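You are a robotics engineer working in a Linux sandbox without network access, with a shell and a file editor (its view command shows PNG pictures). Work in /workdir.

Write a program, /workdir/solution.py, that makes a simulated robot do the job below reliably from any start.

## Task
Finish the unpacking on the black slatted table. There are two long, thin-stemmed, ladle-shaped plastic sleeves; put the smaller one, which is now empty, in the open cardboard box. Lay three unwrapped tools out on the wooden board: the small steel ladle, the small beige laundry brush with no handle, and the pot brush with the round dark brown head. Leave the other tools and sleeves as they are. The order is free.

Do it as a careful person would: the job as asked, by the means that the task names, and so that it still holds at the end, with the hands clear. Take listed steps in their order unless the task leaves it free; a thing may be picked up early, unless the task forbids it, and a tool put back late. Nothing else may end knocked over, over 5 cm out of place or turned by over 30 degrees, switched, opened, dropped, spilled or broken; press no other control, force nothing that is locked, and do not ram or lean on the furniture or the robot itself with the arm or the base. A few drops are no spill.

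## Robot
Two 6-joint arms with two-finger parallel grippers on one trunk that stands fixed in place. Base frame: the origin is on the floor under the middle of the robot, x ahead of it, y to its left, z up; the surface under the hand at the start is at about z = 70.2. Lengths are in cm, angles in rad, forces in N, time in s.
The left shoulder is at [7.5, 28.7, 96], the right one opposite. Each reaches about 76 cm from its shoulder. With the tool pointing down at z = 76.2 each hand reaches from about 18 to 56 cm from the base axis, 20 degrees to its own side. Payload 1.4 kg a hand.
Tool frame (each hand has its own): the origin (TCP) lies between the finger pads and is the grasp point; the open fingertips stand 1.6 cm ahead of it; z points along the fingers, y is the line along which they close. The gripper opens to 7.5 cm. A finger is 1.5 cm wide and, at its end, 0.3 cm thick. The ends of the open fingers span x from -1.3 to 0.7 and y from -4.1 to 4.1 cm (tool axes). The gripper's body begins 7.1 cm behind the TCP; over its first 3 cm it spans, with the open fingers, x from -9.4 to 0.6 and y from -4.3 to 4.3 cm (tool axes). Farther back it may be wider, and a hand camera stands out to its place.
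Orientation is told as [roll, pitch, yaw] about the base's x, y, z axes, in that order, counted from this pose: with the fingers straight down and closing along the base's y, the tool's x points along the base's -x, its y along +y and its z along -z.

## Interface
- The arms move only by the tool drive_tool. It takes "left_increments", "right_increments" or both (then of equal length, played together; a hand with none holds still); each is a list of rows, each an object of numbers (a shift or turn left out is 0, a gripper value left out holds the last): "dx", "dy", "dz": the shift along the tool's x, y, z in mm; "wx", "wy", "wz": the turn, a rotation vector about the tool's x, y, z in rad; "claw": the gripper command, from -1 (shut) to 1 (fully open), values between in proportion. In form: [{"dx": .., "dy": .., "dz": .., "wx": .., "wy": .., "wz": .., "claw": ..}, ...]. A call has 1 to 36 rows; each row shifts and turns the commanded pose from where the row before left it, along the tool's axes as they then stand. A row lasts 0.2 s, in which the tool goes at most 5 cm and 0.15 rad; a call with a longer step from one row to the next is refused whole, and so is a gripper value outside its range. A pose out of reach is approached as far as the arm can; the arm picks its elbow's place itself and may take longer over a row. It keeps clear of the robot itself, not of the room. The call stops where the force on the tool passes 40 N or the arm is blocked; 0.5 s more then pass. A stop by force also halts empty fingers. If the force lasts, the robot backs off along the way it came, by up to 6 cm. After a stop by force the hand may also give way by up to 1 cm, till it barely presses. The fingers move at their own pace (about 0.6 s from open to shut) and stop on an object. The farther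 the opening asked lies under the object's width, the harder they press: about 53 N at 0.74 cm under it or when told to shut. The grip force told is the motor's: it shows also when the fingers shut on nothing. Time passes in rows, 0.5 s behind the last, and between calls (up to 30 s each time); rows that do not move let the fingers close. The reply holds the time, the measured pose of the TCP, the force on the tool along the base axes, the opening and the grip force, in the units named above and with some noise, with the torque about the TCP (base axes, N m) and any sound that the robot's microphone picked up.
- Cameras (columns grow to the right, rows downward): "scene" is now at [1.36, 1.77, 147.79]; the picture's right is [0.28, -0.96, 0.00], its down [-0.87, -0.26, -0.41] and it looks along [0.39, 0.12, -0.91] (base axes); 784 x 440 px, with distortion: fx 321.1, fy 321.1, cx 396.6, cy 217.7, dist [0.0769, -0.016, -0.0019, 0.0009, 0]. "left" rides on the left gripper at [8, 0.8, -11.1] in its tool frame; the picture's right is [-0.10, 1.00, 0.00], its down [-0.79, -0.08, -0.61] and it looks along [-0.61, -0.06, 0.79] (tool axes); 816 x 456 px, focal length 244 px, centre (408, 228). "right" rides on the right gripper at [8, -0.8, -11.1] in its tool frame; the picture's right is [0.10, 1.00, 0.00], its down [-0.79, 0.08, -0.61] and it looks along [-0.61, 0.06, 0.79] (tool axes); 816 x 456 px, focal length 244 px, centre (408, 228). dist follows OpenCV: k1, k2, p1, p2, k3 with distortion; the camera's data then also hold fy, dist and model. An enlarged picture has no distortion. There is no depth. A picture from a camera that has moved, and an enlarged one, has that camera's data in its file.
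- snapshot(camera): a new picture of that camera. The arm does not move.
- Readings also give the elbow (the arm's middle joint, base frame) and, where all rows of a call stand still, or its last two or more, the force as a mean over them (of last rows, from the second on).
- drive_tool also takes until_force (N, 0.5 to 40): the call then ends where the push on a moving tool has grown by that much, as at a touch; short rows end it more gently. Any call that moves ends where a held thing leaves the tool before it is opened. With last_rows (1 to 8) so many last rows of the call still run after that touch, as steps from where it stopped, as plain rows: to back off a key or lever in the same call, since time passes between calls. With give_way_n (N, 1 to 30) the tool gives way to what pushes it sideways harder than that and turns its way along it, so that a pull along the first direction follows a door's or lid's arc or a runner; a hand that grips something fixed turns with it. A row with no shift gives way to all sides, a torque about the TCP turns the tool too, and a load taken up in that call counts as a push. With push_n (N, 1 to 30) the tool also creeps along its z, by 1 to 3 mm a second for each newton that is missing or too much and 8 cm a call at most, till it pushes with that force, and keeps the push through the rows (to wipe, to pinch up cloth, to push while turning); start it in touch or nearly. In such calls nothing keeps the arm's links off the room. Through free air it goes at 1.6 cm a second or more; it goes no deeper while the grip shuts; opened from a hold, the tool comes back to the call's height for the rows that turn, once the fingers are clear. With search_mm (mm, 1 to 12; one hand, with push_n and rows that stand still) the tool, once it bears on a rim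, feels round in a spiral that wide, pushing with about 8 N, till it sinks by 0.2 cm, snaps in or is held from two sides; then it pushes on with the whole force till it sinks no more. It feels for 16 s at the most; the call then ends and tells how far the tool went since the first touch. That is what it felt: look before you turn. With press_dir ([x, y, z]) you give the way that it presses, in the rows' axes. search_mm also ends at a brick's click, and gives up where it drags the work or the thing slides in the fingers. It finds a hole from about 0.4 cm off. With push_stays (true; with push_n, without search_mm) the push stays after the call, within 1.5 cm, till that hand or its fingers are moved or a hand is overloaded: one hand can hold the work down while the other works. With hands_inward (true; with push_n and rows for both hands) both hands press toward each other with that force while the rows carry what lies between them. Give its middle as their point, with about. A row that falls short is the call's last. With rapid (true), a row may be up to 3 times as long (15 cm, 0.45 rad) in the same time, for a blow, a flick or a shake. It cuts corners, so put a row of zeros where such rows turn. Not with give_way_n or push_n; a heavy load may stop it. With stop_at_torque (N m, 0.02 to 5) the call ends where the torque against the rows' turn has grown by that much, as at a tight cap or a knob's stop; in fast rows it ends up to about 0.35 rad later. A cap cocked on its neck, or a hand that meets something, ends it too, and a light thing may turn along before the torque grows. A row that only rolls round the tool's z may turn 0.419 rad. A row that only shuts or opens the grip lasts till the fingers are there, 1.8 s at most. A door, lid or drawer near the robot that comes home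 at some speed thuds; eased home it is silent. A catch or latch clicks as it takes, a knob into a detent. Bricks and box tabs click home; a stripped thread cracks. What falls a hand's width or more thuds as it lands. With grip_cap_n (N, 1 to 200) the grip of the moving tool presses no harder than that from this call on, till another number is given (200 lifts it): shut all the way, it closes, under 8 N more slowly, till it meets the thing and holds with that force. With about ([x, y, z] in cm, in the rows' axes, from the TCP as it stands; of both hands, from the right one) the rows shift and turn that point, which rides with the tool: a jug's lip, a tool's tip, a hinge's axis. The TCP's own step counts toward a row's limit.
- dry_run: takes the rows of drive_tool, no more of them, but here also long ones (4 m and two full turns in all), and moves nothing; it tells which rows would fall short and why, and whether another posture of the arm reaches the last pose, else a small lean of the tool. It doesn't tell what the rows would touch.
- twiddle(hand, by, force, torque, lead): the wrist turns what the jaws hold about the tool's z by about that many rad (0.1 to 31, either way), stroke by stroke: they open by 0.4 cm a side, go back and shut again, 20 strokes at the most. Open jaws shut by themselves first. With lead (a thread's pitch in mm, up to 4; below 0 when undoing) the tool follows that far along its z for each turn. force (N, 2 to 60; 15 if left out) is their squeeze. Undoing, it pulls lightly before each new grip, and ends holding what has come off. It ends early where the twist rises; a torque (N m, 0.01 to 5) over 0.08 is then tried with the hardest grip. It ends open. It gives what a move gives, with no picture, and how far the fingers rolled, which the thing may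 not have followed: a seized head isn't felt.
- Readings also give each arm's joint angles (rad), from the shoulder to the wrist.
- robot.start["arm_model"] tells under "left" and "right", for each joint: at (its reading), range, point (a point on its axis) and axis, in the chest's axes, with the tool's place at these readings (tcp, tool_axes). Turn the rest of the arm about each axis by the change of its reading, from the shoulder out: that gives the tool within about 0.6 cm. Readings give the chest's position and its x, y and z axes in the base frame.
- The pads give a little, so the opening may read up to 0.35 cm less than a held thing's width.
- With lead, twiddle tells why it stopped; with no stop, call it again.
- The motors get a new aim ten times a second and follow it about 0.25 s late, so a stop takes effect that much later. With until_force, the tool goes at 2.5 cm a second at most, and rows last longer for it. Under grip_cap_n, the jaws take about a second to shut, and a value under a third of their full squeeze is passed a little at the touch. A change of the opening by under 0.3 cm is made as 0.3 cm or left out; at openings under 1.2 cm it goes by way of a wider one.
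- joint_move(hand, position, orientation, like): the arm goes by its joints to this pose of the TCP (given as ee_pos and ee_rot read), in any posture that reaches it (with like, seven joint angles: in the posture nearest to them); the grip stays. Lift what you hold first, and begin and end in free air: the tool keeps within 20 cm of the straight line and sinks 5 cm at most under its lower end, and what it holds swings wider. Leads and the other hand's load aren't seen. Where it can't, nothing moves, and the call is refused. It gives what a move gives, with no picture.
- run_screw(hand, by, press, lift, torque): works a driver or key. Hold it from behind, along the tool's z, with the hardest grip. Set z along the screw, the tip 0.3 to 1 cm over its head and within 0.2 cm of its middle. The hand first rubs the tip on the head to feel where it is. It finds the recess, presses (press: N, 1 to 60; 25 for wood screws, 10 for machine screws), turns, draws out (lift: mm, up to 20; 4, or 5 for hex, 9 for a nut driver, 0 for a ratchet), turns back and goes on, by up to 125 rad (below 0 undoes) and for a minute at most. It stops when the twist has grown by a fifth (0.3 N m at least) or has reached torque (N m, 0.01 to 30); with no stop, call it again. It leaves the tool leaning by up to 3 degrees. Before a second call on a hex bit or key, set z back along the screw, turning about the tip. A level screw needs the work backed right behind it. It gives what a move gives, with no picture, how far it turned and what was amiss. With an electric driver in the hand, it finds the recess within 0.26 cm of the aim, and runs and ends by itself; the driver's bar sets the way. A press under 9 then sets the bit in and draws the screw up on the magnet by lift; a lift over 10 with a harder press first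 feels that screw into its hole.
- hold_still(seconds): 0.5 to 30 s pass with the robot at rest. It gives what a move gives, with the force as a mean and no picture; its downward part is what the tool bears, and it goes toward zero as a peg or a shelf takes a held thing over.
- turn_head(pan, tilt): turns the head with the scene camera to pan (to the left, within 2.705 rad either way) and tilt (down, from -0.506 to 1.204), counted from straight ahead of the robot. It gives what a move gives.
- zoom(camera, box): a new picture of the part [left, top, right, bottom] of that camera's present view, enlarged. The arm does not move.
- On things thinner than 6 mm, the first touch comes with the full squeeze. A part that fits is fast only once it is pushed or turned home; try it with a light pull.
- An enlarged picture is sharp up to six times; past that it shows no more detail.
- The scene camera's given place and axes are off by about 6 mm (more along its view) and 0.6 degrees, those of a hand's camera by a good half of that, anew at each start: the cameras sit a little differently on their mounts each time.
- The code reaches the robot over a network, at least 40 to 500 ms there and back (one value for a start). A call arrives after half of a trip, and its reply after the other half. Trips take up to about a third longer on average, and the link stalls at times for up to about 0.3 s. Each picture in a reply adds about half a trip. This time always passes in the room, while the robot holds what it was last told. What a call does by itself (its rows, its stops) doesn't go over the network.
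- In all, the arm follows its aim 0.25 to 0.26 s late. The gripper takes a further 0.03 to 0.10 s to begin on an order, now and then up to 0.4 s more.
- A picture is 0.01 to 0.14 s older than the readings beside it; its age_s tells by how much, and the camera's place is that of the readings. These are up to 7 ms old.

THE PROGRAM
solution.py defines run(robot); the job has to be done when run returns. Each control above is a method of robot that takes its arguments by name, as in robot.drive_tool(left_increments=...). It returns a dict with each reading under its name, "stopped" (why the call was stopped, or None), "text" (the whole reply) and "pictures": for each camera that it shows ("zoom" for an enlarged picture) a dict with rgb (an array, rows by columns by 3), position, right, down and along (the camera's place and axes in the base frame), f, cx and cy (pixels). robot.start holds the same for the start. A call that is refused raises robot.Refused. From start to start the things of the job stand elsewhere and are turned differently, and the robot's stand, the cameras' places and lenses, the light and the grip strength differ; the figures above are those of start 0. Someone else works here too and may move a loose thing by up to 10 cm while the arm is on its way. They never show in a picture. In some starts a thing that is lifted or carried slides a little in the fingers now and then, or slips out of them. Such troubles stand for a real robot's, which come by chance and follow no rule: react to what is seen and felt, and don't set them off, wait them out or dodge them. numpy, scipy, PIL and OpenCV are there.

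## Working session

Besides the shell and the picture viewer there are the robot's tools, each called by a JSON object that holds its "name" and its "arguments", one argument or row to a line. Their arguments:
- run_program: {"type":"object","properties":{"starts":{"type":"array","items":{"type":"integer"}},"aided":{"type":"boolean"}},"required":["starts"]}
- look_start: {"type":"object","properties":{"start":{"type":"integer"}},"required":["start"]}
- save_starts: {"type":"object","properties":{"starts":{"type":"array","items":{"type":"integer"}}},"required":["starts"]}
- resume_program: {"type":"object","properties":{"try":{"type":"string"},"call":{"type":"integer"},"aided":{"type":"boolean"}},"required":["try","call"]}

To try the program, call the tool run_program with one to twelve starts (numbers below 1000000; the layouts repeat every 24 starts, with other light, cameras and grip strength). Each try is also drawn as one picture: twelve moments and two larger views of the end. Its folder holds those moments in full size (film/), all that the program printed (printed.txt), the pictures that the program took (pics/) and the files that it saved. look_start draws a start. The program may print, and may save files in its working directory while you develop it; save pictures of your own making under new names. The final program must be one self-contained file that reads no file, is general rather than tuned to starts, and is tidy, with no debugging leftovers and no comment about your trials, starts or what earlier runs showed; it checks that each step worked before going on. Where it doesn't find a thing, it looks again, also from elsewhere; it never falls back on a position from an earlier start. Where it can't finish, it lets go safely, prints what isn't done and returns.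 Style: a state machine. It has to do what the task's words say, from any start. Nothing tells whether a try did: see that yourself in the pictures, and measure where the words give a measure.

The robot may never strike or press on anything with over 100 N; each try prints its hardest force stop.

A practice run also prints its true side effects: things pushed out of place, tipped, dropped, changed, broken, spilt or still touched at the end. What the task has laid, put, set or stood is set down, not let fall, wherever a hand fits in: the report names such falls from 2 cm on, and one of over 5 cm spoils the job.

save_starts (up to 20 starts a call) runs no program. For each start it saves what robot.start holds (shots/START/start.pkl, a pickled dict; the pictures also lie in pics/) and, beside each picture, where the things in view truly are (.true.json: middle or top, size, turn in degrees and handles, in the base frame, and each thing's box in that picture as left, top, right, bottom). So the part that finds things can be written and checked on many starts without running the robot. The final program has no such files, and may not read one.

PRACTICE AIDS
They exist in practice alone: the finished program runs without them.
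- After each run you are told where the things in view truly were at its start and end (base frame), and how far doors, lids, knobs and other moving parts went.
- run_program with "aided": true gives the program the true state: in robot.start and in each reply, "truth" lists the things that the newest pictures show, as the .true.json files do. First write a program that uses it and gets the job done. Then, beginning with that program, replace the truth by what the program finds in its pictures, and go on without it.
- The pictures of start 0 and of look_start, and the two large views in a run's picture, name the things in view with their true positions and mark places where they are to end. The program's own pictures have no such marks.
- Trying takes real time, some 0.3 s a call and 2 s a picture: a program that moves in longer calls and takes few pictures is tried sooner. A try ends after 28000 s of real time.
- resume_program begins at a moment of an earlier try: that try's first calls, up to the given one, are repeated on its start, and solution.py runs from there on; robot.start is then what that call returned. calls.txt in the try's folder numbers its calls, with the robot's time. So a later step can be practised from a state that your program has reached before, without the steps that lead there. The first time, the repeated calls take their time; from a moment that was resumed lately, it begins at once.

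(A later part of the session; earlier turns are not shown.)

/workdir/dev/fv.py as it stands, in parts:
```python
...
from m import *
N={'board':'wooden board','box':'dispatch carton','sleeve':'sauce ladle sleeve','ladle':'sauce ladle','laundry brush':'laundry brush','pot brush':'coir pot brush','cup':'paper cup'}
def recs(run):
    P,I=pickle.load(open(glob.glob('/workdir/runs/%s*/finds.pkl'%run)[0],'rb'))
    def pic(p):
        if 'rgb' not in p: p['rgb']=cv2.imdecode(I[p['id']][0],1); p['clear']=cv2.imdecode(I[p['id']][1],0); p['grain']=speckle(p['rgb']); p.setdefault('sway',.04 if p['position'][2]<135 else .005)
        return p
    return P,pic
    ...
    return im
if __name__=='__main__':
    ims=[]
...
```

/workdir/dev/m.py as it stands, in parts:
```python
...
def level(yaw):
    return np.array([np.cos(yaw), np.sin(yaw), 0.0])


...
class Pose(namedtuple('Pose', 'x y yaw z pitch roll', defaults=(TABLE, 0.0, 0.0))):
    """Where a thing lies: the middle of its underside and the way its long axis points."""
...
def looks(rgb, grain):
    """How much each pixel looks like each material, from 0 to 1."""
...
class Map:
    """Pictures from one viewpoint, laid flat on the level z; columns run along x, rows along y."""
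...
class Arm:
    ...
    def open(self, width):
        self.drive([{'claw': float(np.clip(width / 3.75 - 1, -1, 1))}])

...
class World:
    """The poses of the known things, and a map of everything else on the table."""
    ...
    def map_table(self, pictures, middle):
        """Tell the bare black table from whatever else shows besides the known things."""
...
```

View /workdir/pics/a.png

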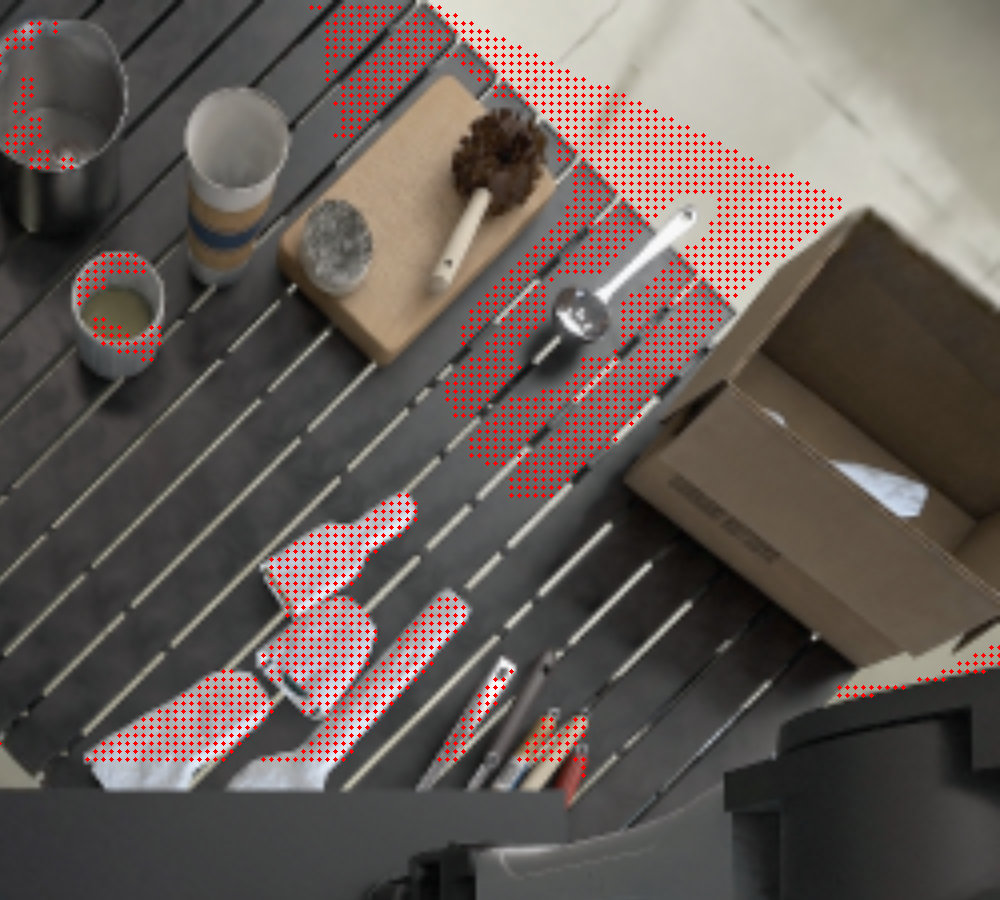

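```bash
cd /workdir/dev && cat > t44.py <<'EOF'
from fv import *
import os
from multiprocessing import Pool
cv2.setNumThreads(1)
old=Map.sheen
def new(self,bright):
    value = np.log(cv2.medianBlur(self.rgb.max(-1), 5) + 10)
    smooth = cv2.morphologyEx(value, cv2.MORPH_GRADIENT, np.ones((3, 3))) < 0.25
    offsets = np.moveaxis(np.indices(value.shape)[::-1], 0, -1) * self.cell + self.low - self.eye[:2]
    steep = np.linalg.norm(offsets, axis=-1) < 0.6 * (self.eye[2] - self.z)
    smooth &= (steep | (self.rgb.max(-1)<110)) & (self.seen > 0) & (self.looks['wood'] < 0.2)
    patches = cv2.connectedComponents(np.uint8(smooth), connectivity=4)[1]
    return patches == np.bincount(patches[smooth & ~bright], minlength=1).argmax()
def go(run):
    try: P,pic=recs(run)
    except Exception: return None
    ks=[k for k,r in enumerate(P) if r['name']=='pot brush' and len(r['pics'])==5]
    if not ks: return None
    r=P[ks[0]]; ps=[pic(p) for p in r['pics']]; w=World(); w.poses={n:Pose(*p) for n,p in r['poses'].items()}
    if r['found']: w.poses[r['name']]=Pose(*r['found'])
    a=ps[0]['along']; C=[]
    for f in (old,new):
        Map.sheen=f; w.map_table(ps,Pose(*52*level(np.arctan2(a[1],a[0]))[:2],0)); C.append({tuple(np.round(c[:2],2)) for c in w.clutter})
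    im=np.uint8(255*(np.clip(w.table.rgb,0,255)/255)**.7); im=cv2.resize(im,None,fx=2,fy=2)
    for S,col in ((C[0]&C[1],(255,0,0)),(C[0]-C[1],(0,255,0)),(C[1]-C[0],(0,0,255))):
        for x,y in S: cv2.circle(im,tuple(np.round((np.array([x,y])-w.table.low)/.2).astype(int).tolist()),1,col,-1)
    return run,len(C[0]-C[1]),len(C[1]-C[0]),np.ascontiguousarray(im.transpose(1,0,2)[::-1,::-1,::-1][50:500,60:560])
if __name__=='__main__':
    runs=[os.path.basename(os.path.dirname(f)) for f in sorted(glob.glob('/workdir/runs/0[5-7]*/finds.pkl'))]
    runs=list({r.split('_')[1]:r for r in runs}.values())
    with Pool(2) as p: O=[o for o in p.map(go,runs) if o]
    O.sort(key=lambda o:-o[1]-o[2]); print([o[:3] for o in O]); pickle.dump(O,open('/tmp/O.pkl','wb'))
    ims=[cv2.putText(o[3],o[0],(5,20),0,.6,(0,255,255),2) for o in O[:9]]
    cv2.imwrite('/workdir/pics/a.png',np.vstack([np.hstack(ims[i:i+3]) for i in (0,3,6)]))
EOF
timeout 560 python3 t44.py
```

```text
[('056_start97', 394, 443), ('076_start193', 647, 0), ('076_start121', 458, 19), ('056_start73', 438, 0), ('056_start49', 300, 0), ('056_start25', 225, 0), ('052_start1', 214, 0), ('075_start135', 27, 185), ('050_start55', 205, 0), ('076_start169', 141, 46), ('050_start57', 164, 0), ('050_start62', 159, 0), ('050_start63', 147, 0), ('076_start145', 142, 0), ('053_start77', 133, 0), ('050_start54', 124, 0), ('066_start93', 110, 0), ('066_start78', 47, 0), ('050_start48', 43, 0), ('066_start86', 13, 0), ('050_start44', 0, 0), ('050_start56', 0, 0), ('050_start58', 0, 0), ('050_start59', 0, 0), ('050_start60', 0, 0), ('050_start61', 0, 0), ('053_start65', 0, 0), ('053_start66', 0, 0), ('053_start67', 0, 0), ('053_start68', 0, 0), ('053_start69', 0, 0), ('053_start70', 0, 0), ('053_start71', 0, 0), ('053_start72', 0,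 0), ('053_start74', 0, 0), ('053_start75', 0, 0), ('053_start76', 0, 0), ('066_start79', 0, 0), ('066_start82', 0, 0), ('066_start89', 0, 0), ('066_start90', 0, 0), ('066_start91', 0, 0), ('066_start92', 0, 0), ('066_start94', 0, 0), ('066_start95', 0, 0), ('066_start96', 0, 0), ('074_start123', 0, 0), ('075_start133', 0, 0), ('075_start134', 0, 0), ('075_start137', 0, 0), ('075_start138', 0, 0), ('075_start139', 0, 0), ('075_start140', 0, 0), ('075_start141', 0, 0), ('075_start142', 0, 0), ('075_start143', 0, 0), ('075_start144', 0, 0)]
```

View /workdir/pics/a.png

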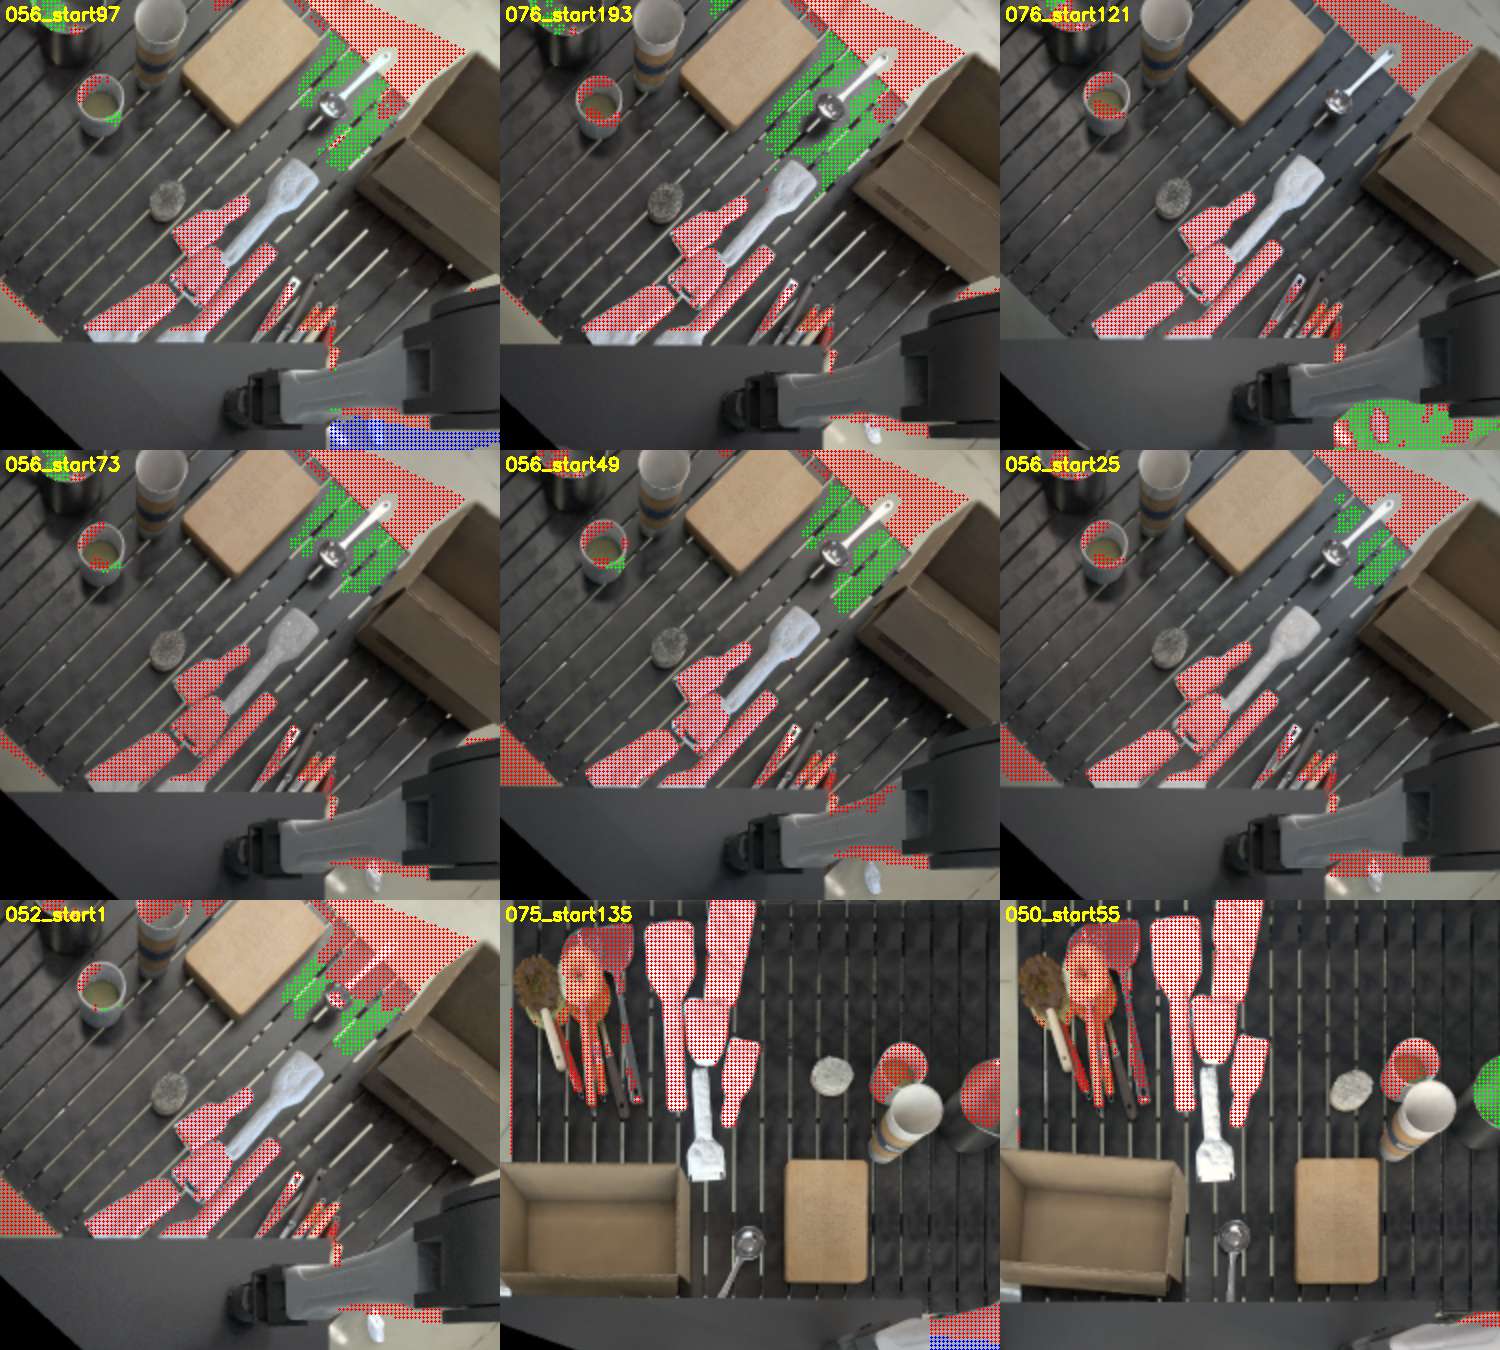

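```bash
cd /workdir/dev && wc -l m?.py && cat mk.sh && cat m1.py
```

```text
  203 m1.py
  324 m2.py
  301 m3.py
  450 m4.py
  457 m5.py
 1735 total
cd /workdir/dev; cat m1.py m2.py m3.py m4.py m5.py > m.py
if [ "$1" = final ]; then cp m.py ../solution.py; else cat m.py tail.py > ../solution.py; fi
"""Finish the unpacking: the small sleeve goes in the box, three tools go on the board.

A state machine surveys the table, moves one thing, and surveys again until all is in place.
Lengths are in cm and angles in rad, in the robot's base frame. A "frame" is (position, axes).
"""
from collections import Counter, namedtuple
from itertools import islice, product, takewhile

import cv2
import numpy as np
from scipy.ndimage import map_coordinates
from scipy.optimize import least_squares
from scipy.spatial.distance import cdist
from scipy.spatial.transform import Rotation

# ------------------------------------------------------------------ geometry

TABLE = 70.2
BOARD = (12.0, 8.0, 2.2)      # half length, half width, height
BOX = (15.5, 9.5, 13.0)
BOARD_TOP, BOX_FLOOR = TABLE + BOARD[2], TABLE + 0.6
PLATE = (16.0, 42.0, 86.5)    # the plate that carries the arms: front edge, half width, top
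CAMERA = (8.0, 0.0, -11.1)    # where a hand's camera sits in its tool frame
UP = np.array([0.0, 0.0, 1.0])
FINGERS_DOWN = np.diag([-1.0, 1.0, -1.0])


def wrap(angle, period=2 * np.pi):
    return (angle + period / 2) % period - period / 2


def ramp(value, zero, one):
    return np.clip((value - zero) / (one - zero), 0, 1)


def turn(vector):
    return cv2.Rodrigues(np.asarray(vector, float))[0]


def turn_between(axes, goal):
    """The rotation vector, along `axes`, that turns them into `goal`."""
    return Rotation.from_matrix(axes.T @ goal).as_rotvec()


def level(yaw):
    return np.array([np.cos(yaw), np.sin(yaw), 0.0])


def attitude(yaw, pitch):
    return turn([0, 0, yaw]) @ turn([0, -pitch, 0])


def tool_axes(heading, lean):
    """Fingers that close level and lean from straight down toward the heading."""
    return attitude(heading, lean) @ FINGERS_DOWN


def moved(frame, shift):
    return frame[0] + shift, frame[1]


class Pose(namedtuple('Pose', 'x y yaw z pitch roll', defaults=(TABLE, 0.0, 0.0))):
    """Where a thing lies: the middle of its underside and the way its long axis points."""

    @property
    def at(self):
        return np.array([self.x, self.y, self.z])

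    @property
    def axes(self):
        return attitude(self.yaw, self.pitch) @ turn([self.roll, 0, 0])

    def outward(self, points):
        return self.at + np.asarray(points) @ self.axes.T

    def inward(self, points):
        return (np.asarray(points) - self.at) @ self.axes

    def distance(self, other):
        return np.hypot(self.x - other.x, self.y - other.y)

    def is_like(self, other):
        return self.distance(other) < 1.8 and np.linalg.norm(turn_between(self.axes, other.axes)) < 0.22


def ride(frame, old, new):
    """Where a frame gets to if it stays fixed to a thing that goes from one pose to another."""
    return new.outward(old.inward(frame[0])), new.axes @ old.axes.T @ frame[1]


# ------------------------------------------------------------------ the things

def hoop(x, half_width, z, half_height):
    a = np.linspace(0, 2 * np.pi, 12, endpoint=False)
    return np.column_stack([np.full(12, x), half_width * np.cos(a), z + half_height * np.sin(a)])


def oval(x, z, half_length, half_width, rise=0.0):
    a = np.linspace(0, 2 * np.pi, 28, endpoint=False)
    return np.column_stack([x + half_length * np.cos(a), half_width * np.sin(a), z + rise * np.cos(a)])


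def oblong(z, half_length, half_width):
    return np.array([[i * half_length, j * half_width, z] for i, j in product((1, -1), repeat=2)])


def part(look, *outlines):
    return look, np.vstack(outlines)


def row_of_posts(start, end, radius, top):
    count = int(np.hypot(*np.subtract(end, start)) / 1.2) + 2
    return [(x, y, radius, top) for x, y in np.linspace(start, end, count)]


def fence(half_length, half_width, radius, top):
    corners = oblong(0, half_length, half_width)[[0, 1, 3, 2, 0], :2]
    return sum((row_of_posts(a, b, radius, top) for a, b in zip(corners, corners[1:])), [])


# parts: convex pieces, hindmost first, and how each looks; posts: the bulk as upright cylinders (x, y, radius, top);
# period: the turn after which it looks the same; cell: map resolution to search at;
# fill: how strongly its inside shows its look; sure: the least score of a real sighting.
Model = namedtuple('Model', 'parts posts period cell fill sure')
MODELS = {
    'board': Model(
        [part('wood', oblong(0.2, 12, 8), oblong(2.05, 12, 8))],
        fence(11, 7, 1, 2.2) + row_of_posts((-5, 0), (5, 0), 6.5, 2.2),
        np.pi, 0.8, 0.6, 0.55),
    'box': Model(
        [part('wood', oblong(0, 15.3, 9.3), oblong(13, 15.5, 9.5),
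              oblong(4.2, 17.4, 9.3), oblong(4.2, 15.3, 11.35))],
        fence(15.3, 9.3, 0.4, 13) + fence(16, 10, 0.5, 10.5) + fence(16.8, 10.8, 0.6, 7),
        np.pi, 0.8, 0.7, 0.55),
    'cup': Model(
        [part('wood', oval(0, 2.2, 3.4, 3.4), oval(0, 9, 4.2, 4.2)),
         part('pale', oval(0, 9, 4.2, 4.2), oval(0, 11.2, 4.6, 4.6))],
        [(0, 0, 4.5, 11.2)],
        0.1, 0.4, 0.5, 0.47),
    'sleeve': Model(
        [part('white', hoop(-11.4, 3.5, 1, 1), hoop(-6.3, 3.5, 1.5, 1.5), hoop(-3.8, 1.7, 0.9, 0.9)),
         part('white', hoop(-3.8, 1.6, 0.8, 0.8), hoop(11.2, 1.6, 0.7, 0.7))],
        [(-7.7, 0, 3.8, 3.3)] + row_of_posts((-4, 0), (9.7, 0), 1.6, 1.6)
        + [(-10.4, y, 1, 3.3) for y in (-2.6, 2.6)],
        2 * np.pi, 0.4, 0.5, 0.6),
    'ladle': Model(
        [part('rings', oval(7.8, 2.8, 3.05, 3.05, rise=0.65)),
         part('lines', hoop(5, 0.75, 2.2, 0.1), hoop(3, 0.55, 1.9, 0.1)),
         part('lines', hoop(3, 0.55, 1.9, 0.1), hoop(-9.3, 1, 0.3, 0.1), hoop(-10.8, 0.4, 0.15, 0.1))],
        [(7.8, 0, 3.05, 3.2)] + row_of_posts((4, 0), (-3, 0), 0.7, 2.2) + row_of_posts((-4, 0), (-9.9, 0), 1, 1.3),
        2 * np.pi, 0.28, None, 0.42),
    'laundry brush': Model(
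        [part('napped', oval(0, 0.2, 4, 3.2), oval(0, 1, 4, 3.2), oval(0, 2.4, 3.8, 3))],
        [(x, 0, 3.15, 2.4) for x in (-0.9, 0.9)],
        np.pi, 0.4, 0.6, 0.65),
    'pot brush': Model(
        [part('pale', hoop(-8.75, 0.65, 1.6, 0.65), hoop(-8.5, 0.93, 1.6, 0.93), hoop(0.6, 0.88, 1.6, 0.88)),
         part('dark', *(oval(4.6, z, r, r) for z, r in ((0, 3), (0.8, 3.9), (2.3, 3.9), (3, 3))))],
        [(4.7, 0, 4, 3.3)] + row_of_posts((-7.8, 0), (0, 0), 0.95, 2.5),
        2 * np.pi, 0.4, 0.6, 0.45),
}

# How the brushes show from close by; against the light only the laundry brush's bristles do.
GUISES = {
    'laundry brush': ([part('pale', MODELS['laundry brush'].parts[0][1])],
                      [part('grainy', oval(0, 2, 4.3, 3.5), oval(0, 2.5, 4.3, 3.5))]),
    'pot brush': (MODELS['pot brush'].parts,),
}

# places: where along it the fingers may close, best first; height: of the TCP over its underside;
# lead: how far ahead of the TCP they bear on it; skews: by how much they may be off square;
# opening and release: finger gaps to take it and to let it go; force: the squeeze, None for a mere pinch;
# widths: the gaps at which it is held; droop: how far its ends may hang.
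Grip = namedtuple('Grip', 'places height lead skews opening release force widths droop')
GRIPS = {
    'laundry brush': Grip((0,), 2.0, 0.8, (0, -0.2, 0.2), 7.5, 7.5, 25, (5.6, 7.1), 1),
    'ladle': Grip((2.2, 0.5), 2.1, 0, (0, -0.25, 0.25), 4.5, 2.7, 30, (0.6, 2.5), 1.5),
    'sleeve': Grip((-2, -0.8), 2.0, 0, (0,), 4.6, 4.6, None, (0.1, 3.6), 7),
    'pot brush': Grip((-3.5, -4.8, -6.2), 2.2, 0, (0,), 3.4, 2.9, 40, (1.3, 2.5), 13),
}
TOOLS = ('laundry brush', 'ladle', 'pot brush')
PROPPED = dict(z=TABLE + 2.9, pitch=0.3)          # the pot brush with its head on another brush
ON_EDGE = dict(z=TABLE + 3.2, roll=np.pi / 2)     # the laundry brush, as it may land after a fall


def posts_of(name, pose):
    """A thing's bulk in the base frame, as rows of x, y, radius, top."""
    posts = np.array(MODELS[name].posts, float)
    tops = pose.outward(posts[:, [0, 1, 3]])
    return np.column_stack([tops[:, :2], posts[:, 2], tops[:, 2]])


def inset(name, pose, holder, size):
    """How far a thing stays inside the outline of the board or box; below zero it sticks out."""
    posts = posts_of(name, pose)
    inside = np.subtract(size[:2], abs(holder.inward(posts[:, [0, 1, 3]])[:, :2]))
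    return (inside.min(1) - posts[:, 2]).min()


def gap(posts, others):
    return (cdist(posts[:, :2], others[:, :2]) - posts[:, 2:3] - others[:, 2]).min()
```

```bash
cd /workdir/dev && cat m2.py
```

```text
# ------------------------------------------------------------------ vision

OUTLINE_POINTS = 120


def project(picture, points):
    offset = np.asarray(points, float) - picture['position']
    depth = offset @ picture['along']
    depth = np.where(depth > 0.5, depth, np.nan)
    x, y = offset @ picture['right'] / depth, offset @ picture['down'] / depth
    if picture.get('dist') is not None:
        r2 = x * x + y * y
        gain = 1 + picture['dist'][0] * r2 + picture['dist'][1] * r2 * r2
        x, y = x * gain, y * gain
    pixels = [picture['cx'] + picture['f'] * x, picture['cy'] + picture.get('fy', picture['f']) * y]
    return np.nan_to_num(np.stack(pixels, -1), nan=-1e4)


def flatten(eye, points, z):
    """Where the sight lines through the points meet the level z."""
    drop = np.maximum(eye[2] - points[..., 2:], 1)
    return eye[:2] + (points[..., :2] - eye[:2]) * (eye[2] - z) / drop


def reposed(picture, pivot, rotation, shift):
    """The same picture with its camera turned about a pivot and shifted."""
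    camera = {key: rotation @ picture[key] for key in ('right', 'down', 'along')}
    return {**picture, **camera, 'position': pivot + rotation @ (picture['position'] - pivot) + shift}


def blotted(picture, points, radius):
    """The same picture with balls about these points marked as not to be looked at."""
    clear = picture['clear'].copy()
    sizes = picture['f'] * radius / np.linalg.norm(points - picture['position'], axis=1)
    for pixel, size in zip(np.round(project(picture, points)).astype(int).tolist(), sizes):
        cv2.circle(clear, pixel, int(size) + 1, 0, -1)
    return {**picture, 'clear': clear}


def colour_cast(rgb):
    """The camera's tint, from the dark greys that fill most of any view."""
    pixels = rgb[::4, ::4].reshape(-1, 3).astype(np.float32)
    value = pixels.mean(1)
    grey = (value > 15) & (value < 60) & (np.ptp(pixels, axis=1) < 0.35 * value)
    return np.median(pixels[grey] / value[grey, None], 0) if grey.sum() > 50 else np.ones(3, np.float32)


def looks(rgb, grain):
    """How much each pixel looks like each material, from 0 to 1."""
    red, green, blue = np.moveaxis(rgb, -1, 0)
    value = rgb.mean(-1)
    warm = (red - blue) / (red + blue + 6)
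    brown = ramp(abs(2 * green - red - blue) / (red + blue + 6), 0.24, 0.14)
    plain = ramp(warm, 0.24, 0.15)
    pale = ramp(np.log(value + 8), np.log(28), np.log(170)) * plain
    return {'wood': ramp(warm, 0.08, 0.26) * brown,
            'dark': ramp(warm, 0.15, 0.33) * brown * ramp(value, 85, 55),
            'white': ramp(value, 70, 170) * plain,
            'pale': pale,
            'napped': 0.75 * pale * (1 + grain),
            'grainy': grain * plain}


def slope(image, blur):
    """The gradient as complex numbers, about 1 long at a step from 0 to 1."""
    image = cv2.GaussianBlur(image.astype(np.float32), (0, 0), blur)
    return (cv2.Scharr(image, -1, 1, 0) + 1j * cv2.Scharr(image, -1, 0, 1)) * np.float32(blur / 12.8)


def speckle(rgb):
    """How much fine grain, running no one way, there is about each pixel, from 0 to 1."""
    step = slope(np.sqrt(rgb.mean(-1) + 8), 0.7) ** 2
    real, imaginary, energy = (cv2.GaussianBlur(k, (0, 0), 2.2) for k in (step.real, step.imag, abs(step)))
    grain = np.sqrt(np.maximum(energy - np.hypot(real, imaginary), 0))
    return ramp(grain / np.median(grain), 1.5, 3.2)


def fill_hull(image, points, value):
    cv2.fillConvexPoly(image, cv2.convexHull(np.round(points).astype(np.int32)), value)


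class Map:
    """Pictures from one viewpoint, laid flat on the level z; columns run along x, rows along y."""

    FAINTEST = {'rings': 0.1, 'lines': 0.035}    # steel has no colour of its own, only edges

    def __init__(self, pictures, low, high, z, cell):
        self.low, self.z, self.cell, self.eye = np.asarray(low, float), z, cell, pictures[0]['position']
        self.size = tuple(int(n) for n in np.ceil((high - self.low) / cell))
        xs, ys = (self.low[k] + (np.arange(2 * self.size[k]) - 0.5) * cell / 2 for k in (0, 1))
        grid = np.stack(np.broadcast_arrays(xs[None], ys[:, None], z), -1)
        self.fine = np.zeros(grid.shape, np.float32)
        seen, grain = np.zeros(grid.shape[:2], bool), np.zeros(grid.shape[:2], np.float32)
        for picture in pictures:
            pixels = project(picture, grid).astype(np.float32)
            shown = cv2.remap(picture['clear'], pixels, None, cv2.INTER_LINEAR) == 255
            self.fine[shown] = cv2.remap(picture['rgb'], pixels, None, cv2.INTER_LINEAR)[shown] / picture['cast']
            grain[shown] = cv2.remap(picture['grain'], pixels, None, cv2.INTER_LINEAR)[shown]
            seen |= shown
        if self.eye[2] > PLATE[2]:
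            seen &= (abs(flatten(self.eye, grid, PLATE[2])) > np.add(PLATE[:2], 0.5)).any(-1)
        self.seen = cv2.erode(seen[::2, ::2].astype(np.float32), np.ones((3, 3)))
        self.rgb = self.shrink(self.fine)
        self.looks = looks(self.rgb, self.shrink(grain))

    def shrink(self, image):
        return cv2.resize(image, self.size, interpolation=cv2.INTER_AREA)

    def cells(self, points):
        return (flatten(self.eye, points, self.z) - self.low) / self.cell

    def edges(self, look, blur):
        """Edge directions at even strength; doubled in angle where either side may be the brighter."""
        if look in self.looks:
            step = slope(self.looks[look], blur)
            return step * self.seen / np.hypot(abs(step), 0.12)
        step = slope(np.log(self.fine.max(-1) + 12), 0.6) ** 2
        real, imaginary, energy = (cv2.GaussianBlur(self.shrink(k), (0, 0), 0.6 * blur)
                                   for k in (step.real, step.imag, abs(step)))
        return (real + 1j * imaginary) * self.seen / (energy + self.FAINTEST[look] ** 2)

    def sheen(self, bright):
        """Glare on the table: steeply viewed grey cells that the largest dark stretch fades into."""
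        value = np.log(cv2.medianBlur(self.rgb.max(-1), 5) + 10)
        smooth = cv2.morphologyEx(value, cv2.MORPH_GRADIENT, np.ones((3, 3))) < 0.25
        offsets = np.moveaxis(np.indices(value.shape)[::-1], 0, -1) * self.cell + self.low - self.eye[:2]
        steep = np.linalg.norm(offsets, axis=-1) < 0.6 * (self.eye[2] - self.z)
        smooth &= steep & (self.seen > 0) & (self.looks['wood'] < 0.2)
        patches = cv2.connectedComponents(np.uint8(smooth), connectivity=4)[1]
        return patches == np.bincount(patches[smooth & ~bright], minlength=1).argmax()

    def stencils(self, name, pose):
        """The thing's silhouette for each of its looks, and the cell in them that marks its place."""
        outlines = [(look, self.cells(pose.outward(points))) for look, points in MODELS[name].parts]
        origin = np.round((pose.at[:2] - self.low) / self.cell)
        every = np.vstack([outline for _, outline in outlines] + [origin])
        corner = np.floor(every.min(0)) - 5
        size = tuple(int(n) for n in np.ceil(every.max(0)) + 5 - corner)
        masks = {look: np.zeros((4 * size[1], 4 * size[0]), np.float32) for look, _ in outlines}
        for (look, outline), other in product(outlines, masks):
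            fill_hull(masks[other], (outline - corner) * 4 + 1.5, float(other == look))
        masks = {look: cv2.resize(mask, size, interpolation=cv2.INTER_AREA) for look, mask in masks.items()}
        return masks, tuple(int(n) for n in origin - corner)

    def likeness(self, name, pose, edges, blur):
        """How well the silhouette fits with the thing shifted to each cell, from 0 to 1."""
        masks, anchor = self.stencils(name, pose)

        def overlap(image, stencil):
            return cv2.filter2D(image, -1, stencil, anchor=anchor, borderType=cv2.BORDER_CONSTANT)

        score = 1
        for look, mask in masks.items():
            if look == 'rings':
                mask = ramp(cv2.distanceTransform(np.uint8(mask > 0.3), cv2.DIST_L2, 5) * self.cell, 0, 1.3)
            rim = slope(mask, blur)
            length = abs(rim)
            if look in self.looks:
                shown = np.maximum(overlap(self.seen, mask), 0.5 * mask.sum())
                score = score * ramp(overlap(self.looks[look] * self.seen, mask) / shown, 0, MODELS[name].fill)
            else:
                rim = rim * rim / (length + 1e-6)
            fit = overlap(edges[look].real, rim.real) + overlap(edges[look].imag, rim.imag)
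            shown = np.maximum(overlap(self.seen, length), (0.45 if look == 'lines' else 0.7) * length.sum())
            score = score * np.maximum(fit, 0) / shown
        return score ** (1 / len(masks))

    def match(self, name, guess, yaws, reach, count=1, blur=1.0):
        """The best fitting poses within reach of a guess, as (score, pose)."""
        edges = {look: self.edges(look, blur) for look, _ in MODELS[name].parts}
        scores = np.array([self.likeness(name, guess._replace(yaw=yaw), edges, blur) for yaw in yaws])
        origin = np.round((guess.at[:2] - self.low) / self.cell)
        dy, dx = (np.indices(scores.shape[1:]) - origin[::-1, None, None]) * self.cell
        best = np.where(np.hypot(dx, dy) <= reach, scores.max(0), -1)
        found = []
        for _ in range(count):
            k = np.unravel_index(best.argmax(), best.shape)
            yaw = wrap(yaws[scores[:, k[0], k[1]].argmax()])
            found.append((float(best[k]), guess._replace(x=guess.x + dx[k], y=guess.y + dy[k], yaw=yaw)))
            best[np.hypot(dx - dx[k], dy - dy[k]) < 4] = -1
        return found


def corners_of(name):
    return np.vstack([points for _, points in MODELS[name].parts])


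def map_around(pictures, name, pose, margin, cell):
    points = pose.outward(corners_of(name))
    z = points[:, 2].mean()
    outline = np.vstack([flatten(pictures[0]['position'], points, z), pose.at[:2]])
    low, high = np.maximum(outline.min(0), pose.at[:2] - 35), np.minimum(outline.max(0), pose.at[:2] + 35)
    return Map(pictures, low - margin, high + margin, z, cell)


def refine(pictures, name, pose):
    """The best fit close to a pose, as (score, pose)."""
    scale = 1.5 if name in ('board', 'box') else 1
    spread = {'laundry brush': 3, 'cup': 0}.get(name, 1)
    for cell, reach, blur, turns in ((0.25, 2.5, 1, range(-12, 13, 3)), (0.1, 0.6, 1.5, range(-3, 4))):
        view = map_around(pictures, name, pose, reach + 3, cell * scale)
        yaws = np.unique(pose.yaw + np.radians(turns) * spread)
        score, pose = view.match(name, pose, yaws, reach, blur=blur)[0]
    return score, pose


def hunt(pictures, name, guess, reach):
    """The likeliest poses, turned any way, within reach of a guess."""
    model = MODELS[name]
    view = map_around(pictures, name, guess, reach + 8, model.cell)
    yaws = np.arange(0, model.period, 0.35 if name == 'laundry brush' else 0.105)
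    return [pose for _, pose in view.match(name, guess, yaws, reach, count=4)]


def shows_in_box(pictures, box):
    """Whether white shows in the box's mouth: the soft sleeve, however it has folded."""
    sight = pictures[0]['position'] - box.outward([0, 0, BOX[2]])
    doubt = 0.3 + pictures[0]['sway'] * sight @ sight / max(sight[2], 0.1)
    if doubt > 5:
        return False
    rim = box.outward(oblong(BOX[2], BOX[0] - doubt, BOX[1] - doubt))
    view = Map(pictures, rim[:, :2].min(0), rim[:, :2].max(0), rim[0, 2], 0.3)
    mouth = np.zeros_like(view.seen)
    fill_hull(mouth, view.cells(rim), 1.0)
    colours = view.rgb[view.seen * mouth > 0]
    if not len(colours):
        return False
    (red, _, blue), value = colours.T, colours.mean(1)
    white = (red - blue < 0.08 * (red + blue + 6)) & (value > 1.3 * np.median(value))
    return white.sum() * view.cell ** 2 > 8


def sample(image, pixels):
    return map_coordinates(image, [pixels[..., 1], pixels[..., 0]], order=1)


def warmth(picture):
    red, _, blue = np.moveaxis(cv2.GaussianBlur(picture['rgb'] / picture['cast'], (0, 0), 0.7), -1, 0)
    return 3.7 * (red - blue) / (red + blue + 60)


def outline_edges(picture, parts, pose, search):
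    """Points on a thing's outline (in its own frame), the pixels within `search` of each where it
    really ends, and the outline's normals there."""
    found = []
    for look, corners in parts:
        outline = project(picture, pose.outward(corners)).astype(np.float32)
        order = cv2.convexHull(outline, returnPoints=False)[:, 0]
        order = np.r_[order, order[0]]
        along = np.r_[0, np.cumsum(np.linalg.norm(np.diff(outline[order], axis=0), axis=1))]
        even = np.linspace(0, along[-1], OUTLINE_POINTS, endpoint=False)
        points = np.column_stack([np.interp(even, along, column) for column in corners[order].T])
        pixels = project(picture, pose.outward(points))
        normals = (np.roll(pixels, -1, 0) - np.roll(pixels, 1, 0)) @ [[0, -1], [1, 0]]
        normals /= np.linalg.norm(normals, axis=1, keepdims=True) + 1e-9
        lines = pixels[:, None] + np.arange(-search, search + 0.1, 0.25)[:, None] * normals[:, None]
        image = warmth(picture) if look == 'wood' else cv2.GaussianBlur(
            looks(cv2.blur(picture['rgb'] / picture['cast'], (3, 3)), picture['grain'])[look], (0, 0), 0.8)
        fall = -np.gradient(sample(image, lines), axis=1)
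        good = sample(picture['clear'], lines).all(1) & (fall.max(1) > 0.02)
        found.append((points[good], lines[np.arange(len(lines)), fall.argmax(1)][good], normals[good]))
    return [np.vstack(column) for column in zip(*found)]


def edge_offsets(picture, pose, edges):
    points, pixels, normals = edges
    return ((project(picture, pose.outward(points)) - pixels) * normals).sum(1)


def edge_misfits(picture, pose, edges, search):
    """How far the outline lies from the edges found, with strays counting for little."""
    off = edge_offsets(picture, pose, edges)
    return np.sign(off) * search / 12 * np.sqrt(np.log1p((4 * off / search) ** 2))


def fit_in_space(picture, name, guess, play):
    """Fit a thing's place, and within some play its height and tilt, to one picture from close by."""
    spread = np.array([2, 2, 0.1, play, play / 13])

    def misfits(values):
        return np.r_[edge_misfits(picture, Pose(*values), edges, search), (values - guess[:5]) / spread]

    best = 0.45, None
    for aside, parts in product((0, -1.5, 1.5, -3, 3), GUISES[name]):
        pose = Pose(*guess.outward([0, aside, 0])[:2], *guess[2:])
        for search in (24, 16, 16, 10, 10, 6, 4):
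            edges = outline_edges(picture, parts, pose, search)
            pose = Pose(*least_squares(misfits, pose[:5], x_scale=spread).x)
        met = abs(edge_offsets(picture, pose, outline_edges(picture, parts, pose, 8))) < 3
        best = max(best, (met.sum() / OUTLINE_POINTS / len(parts), pose), key=lambda fit: fit[0])
        if best[0] > 0.7 or best[1] and parts is GUISES[name][-1]:
            break
    return best[1]


def swing_of_pot_brush(picture, pose, place):
    """By what angle the brush has swung down about the fingers, and where along it they now hold it."""
    red, _, blue = np.moveaxis(cv2.blur(picture['rgb'] / picture['cast'], (5, 5)), -1, 0)
    coir = ((ramp((red - blue) / (red + blue + 6), 0.24, 0.36) - 0.35) * (picture['clear'] > 0))[::2, ::2]
    pivot, head = pose.outward([place, 0, 1.6]), MODELS['pot brush'].parts[1][1]

    def fit(option):
        angle, held_at = option
        mask = np.zeros(coir.shape, np.float32)
        points = pivot + (head - [held_at, 0, 1.6]) @ attitude(pose.yaw, pose.pitch - angle).T
        fill_hull(mask, project(picture, points) / 2, 1.0)
        return (mask * coir).sum()

    best = max(product(np.arange(0.6, 2.6, 0.07), np.arange(place, -8.6, -0.6)), key=fit)
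    return best if fit(best) > 300 else (0.0, place)


def midway_of_fingers(picture, frame, opening):
    """How far to the side the middle between the fingertips shows against wood; 0 if it doesn't."""
    ys = np.arange(0, opening / 2 + 1, 0.02)
    ends = []
    for side in (1, -1):
        line = frame[0] + np.column_stack([0 * ys - 0.6, side * ys, 0 * ys + 1.6]) @ frame[1].T
        profile = sample(warmth(picture), project(picture, line))
        wood = np.median(profile[ys < opening / 2 - 0.8])
        ends.append(ys[np.argmax(profile < wood / 2)] if wood > 0.2 else 0)
    return (ends[0] - ends[1]) / 2 if abs(sum(ends) - opening) < 0.8 else 0.0
```

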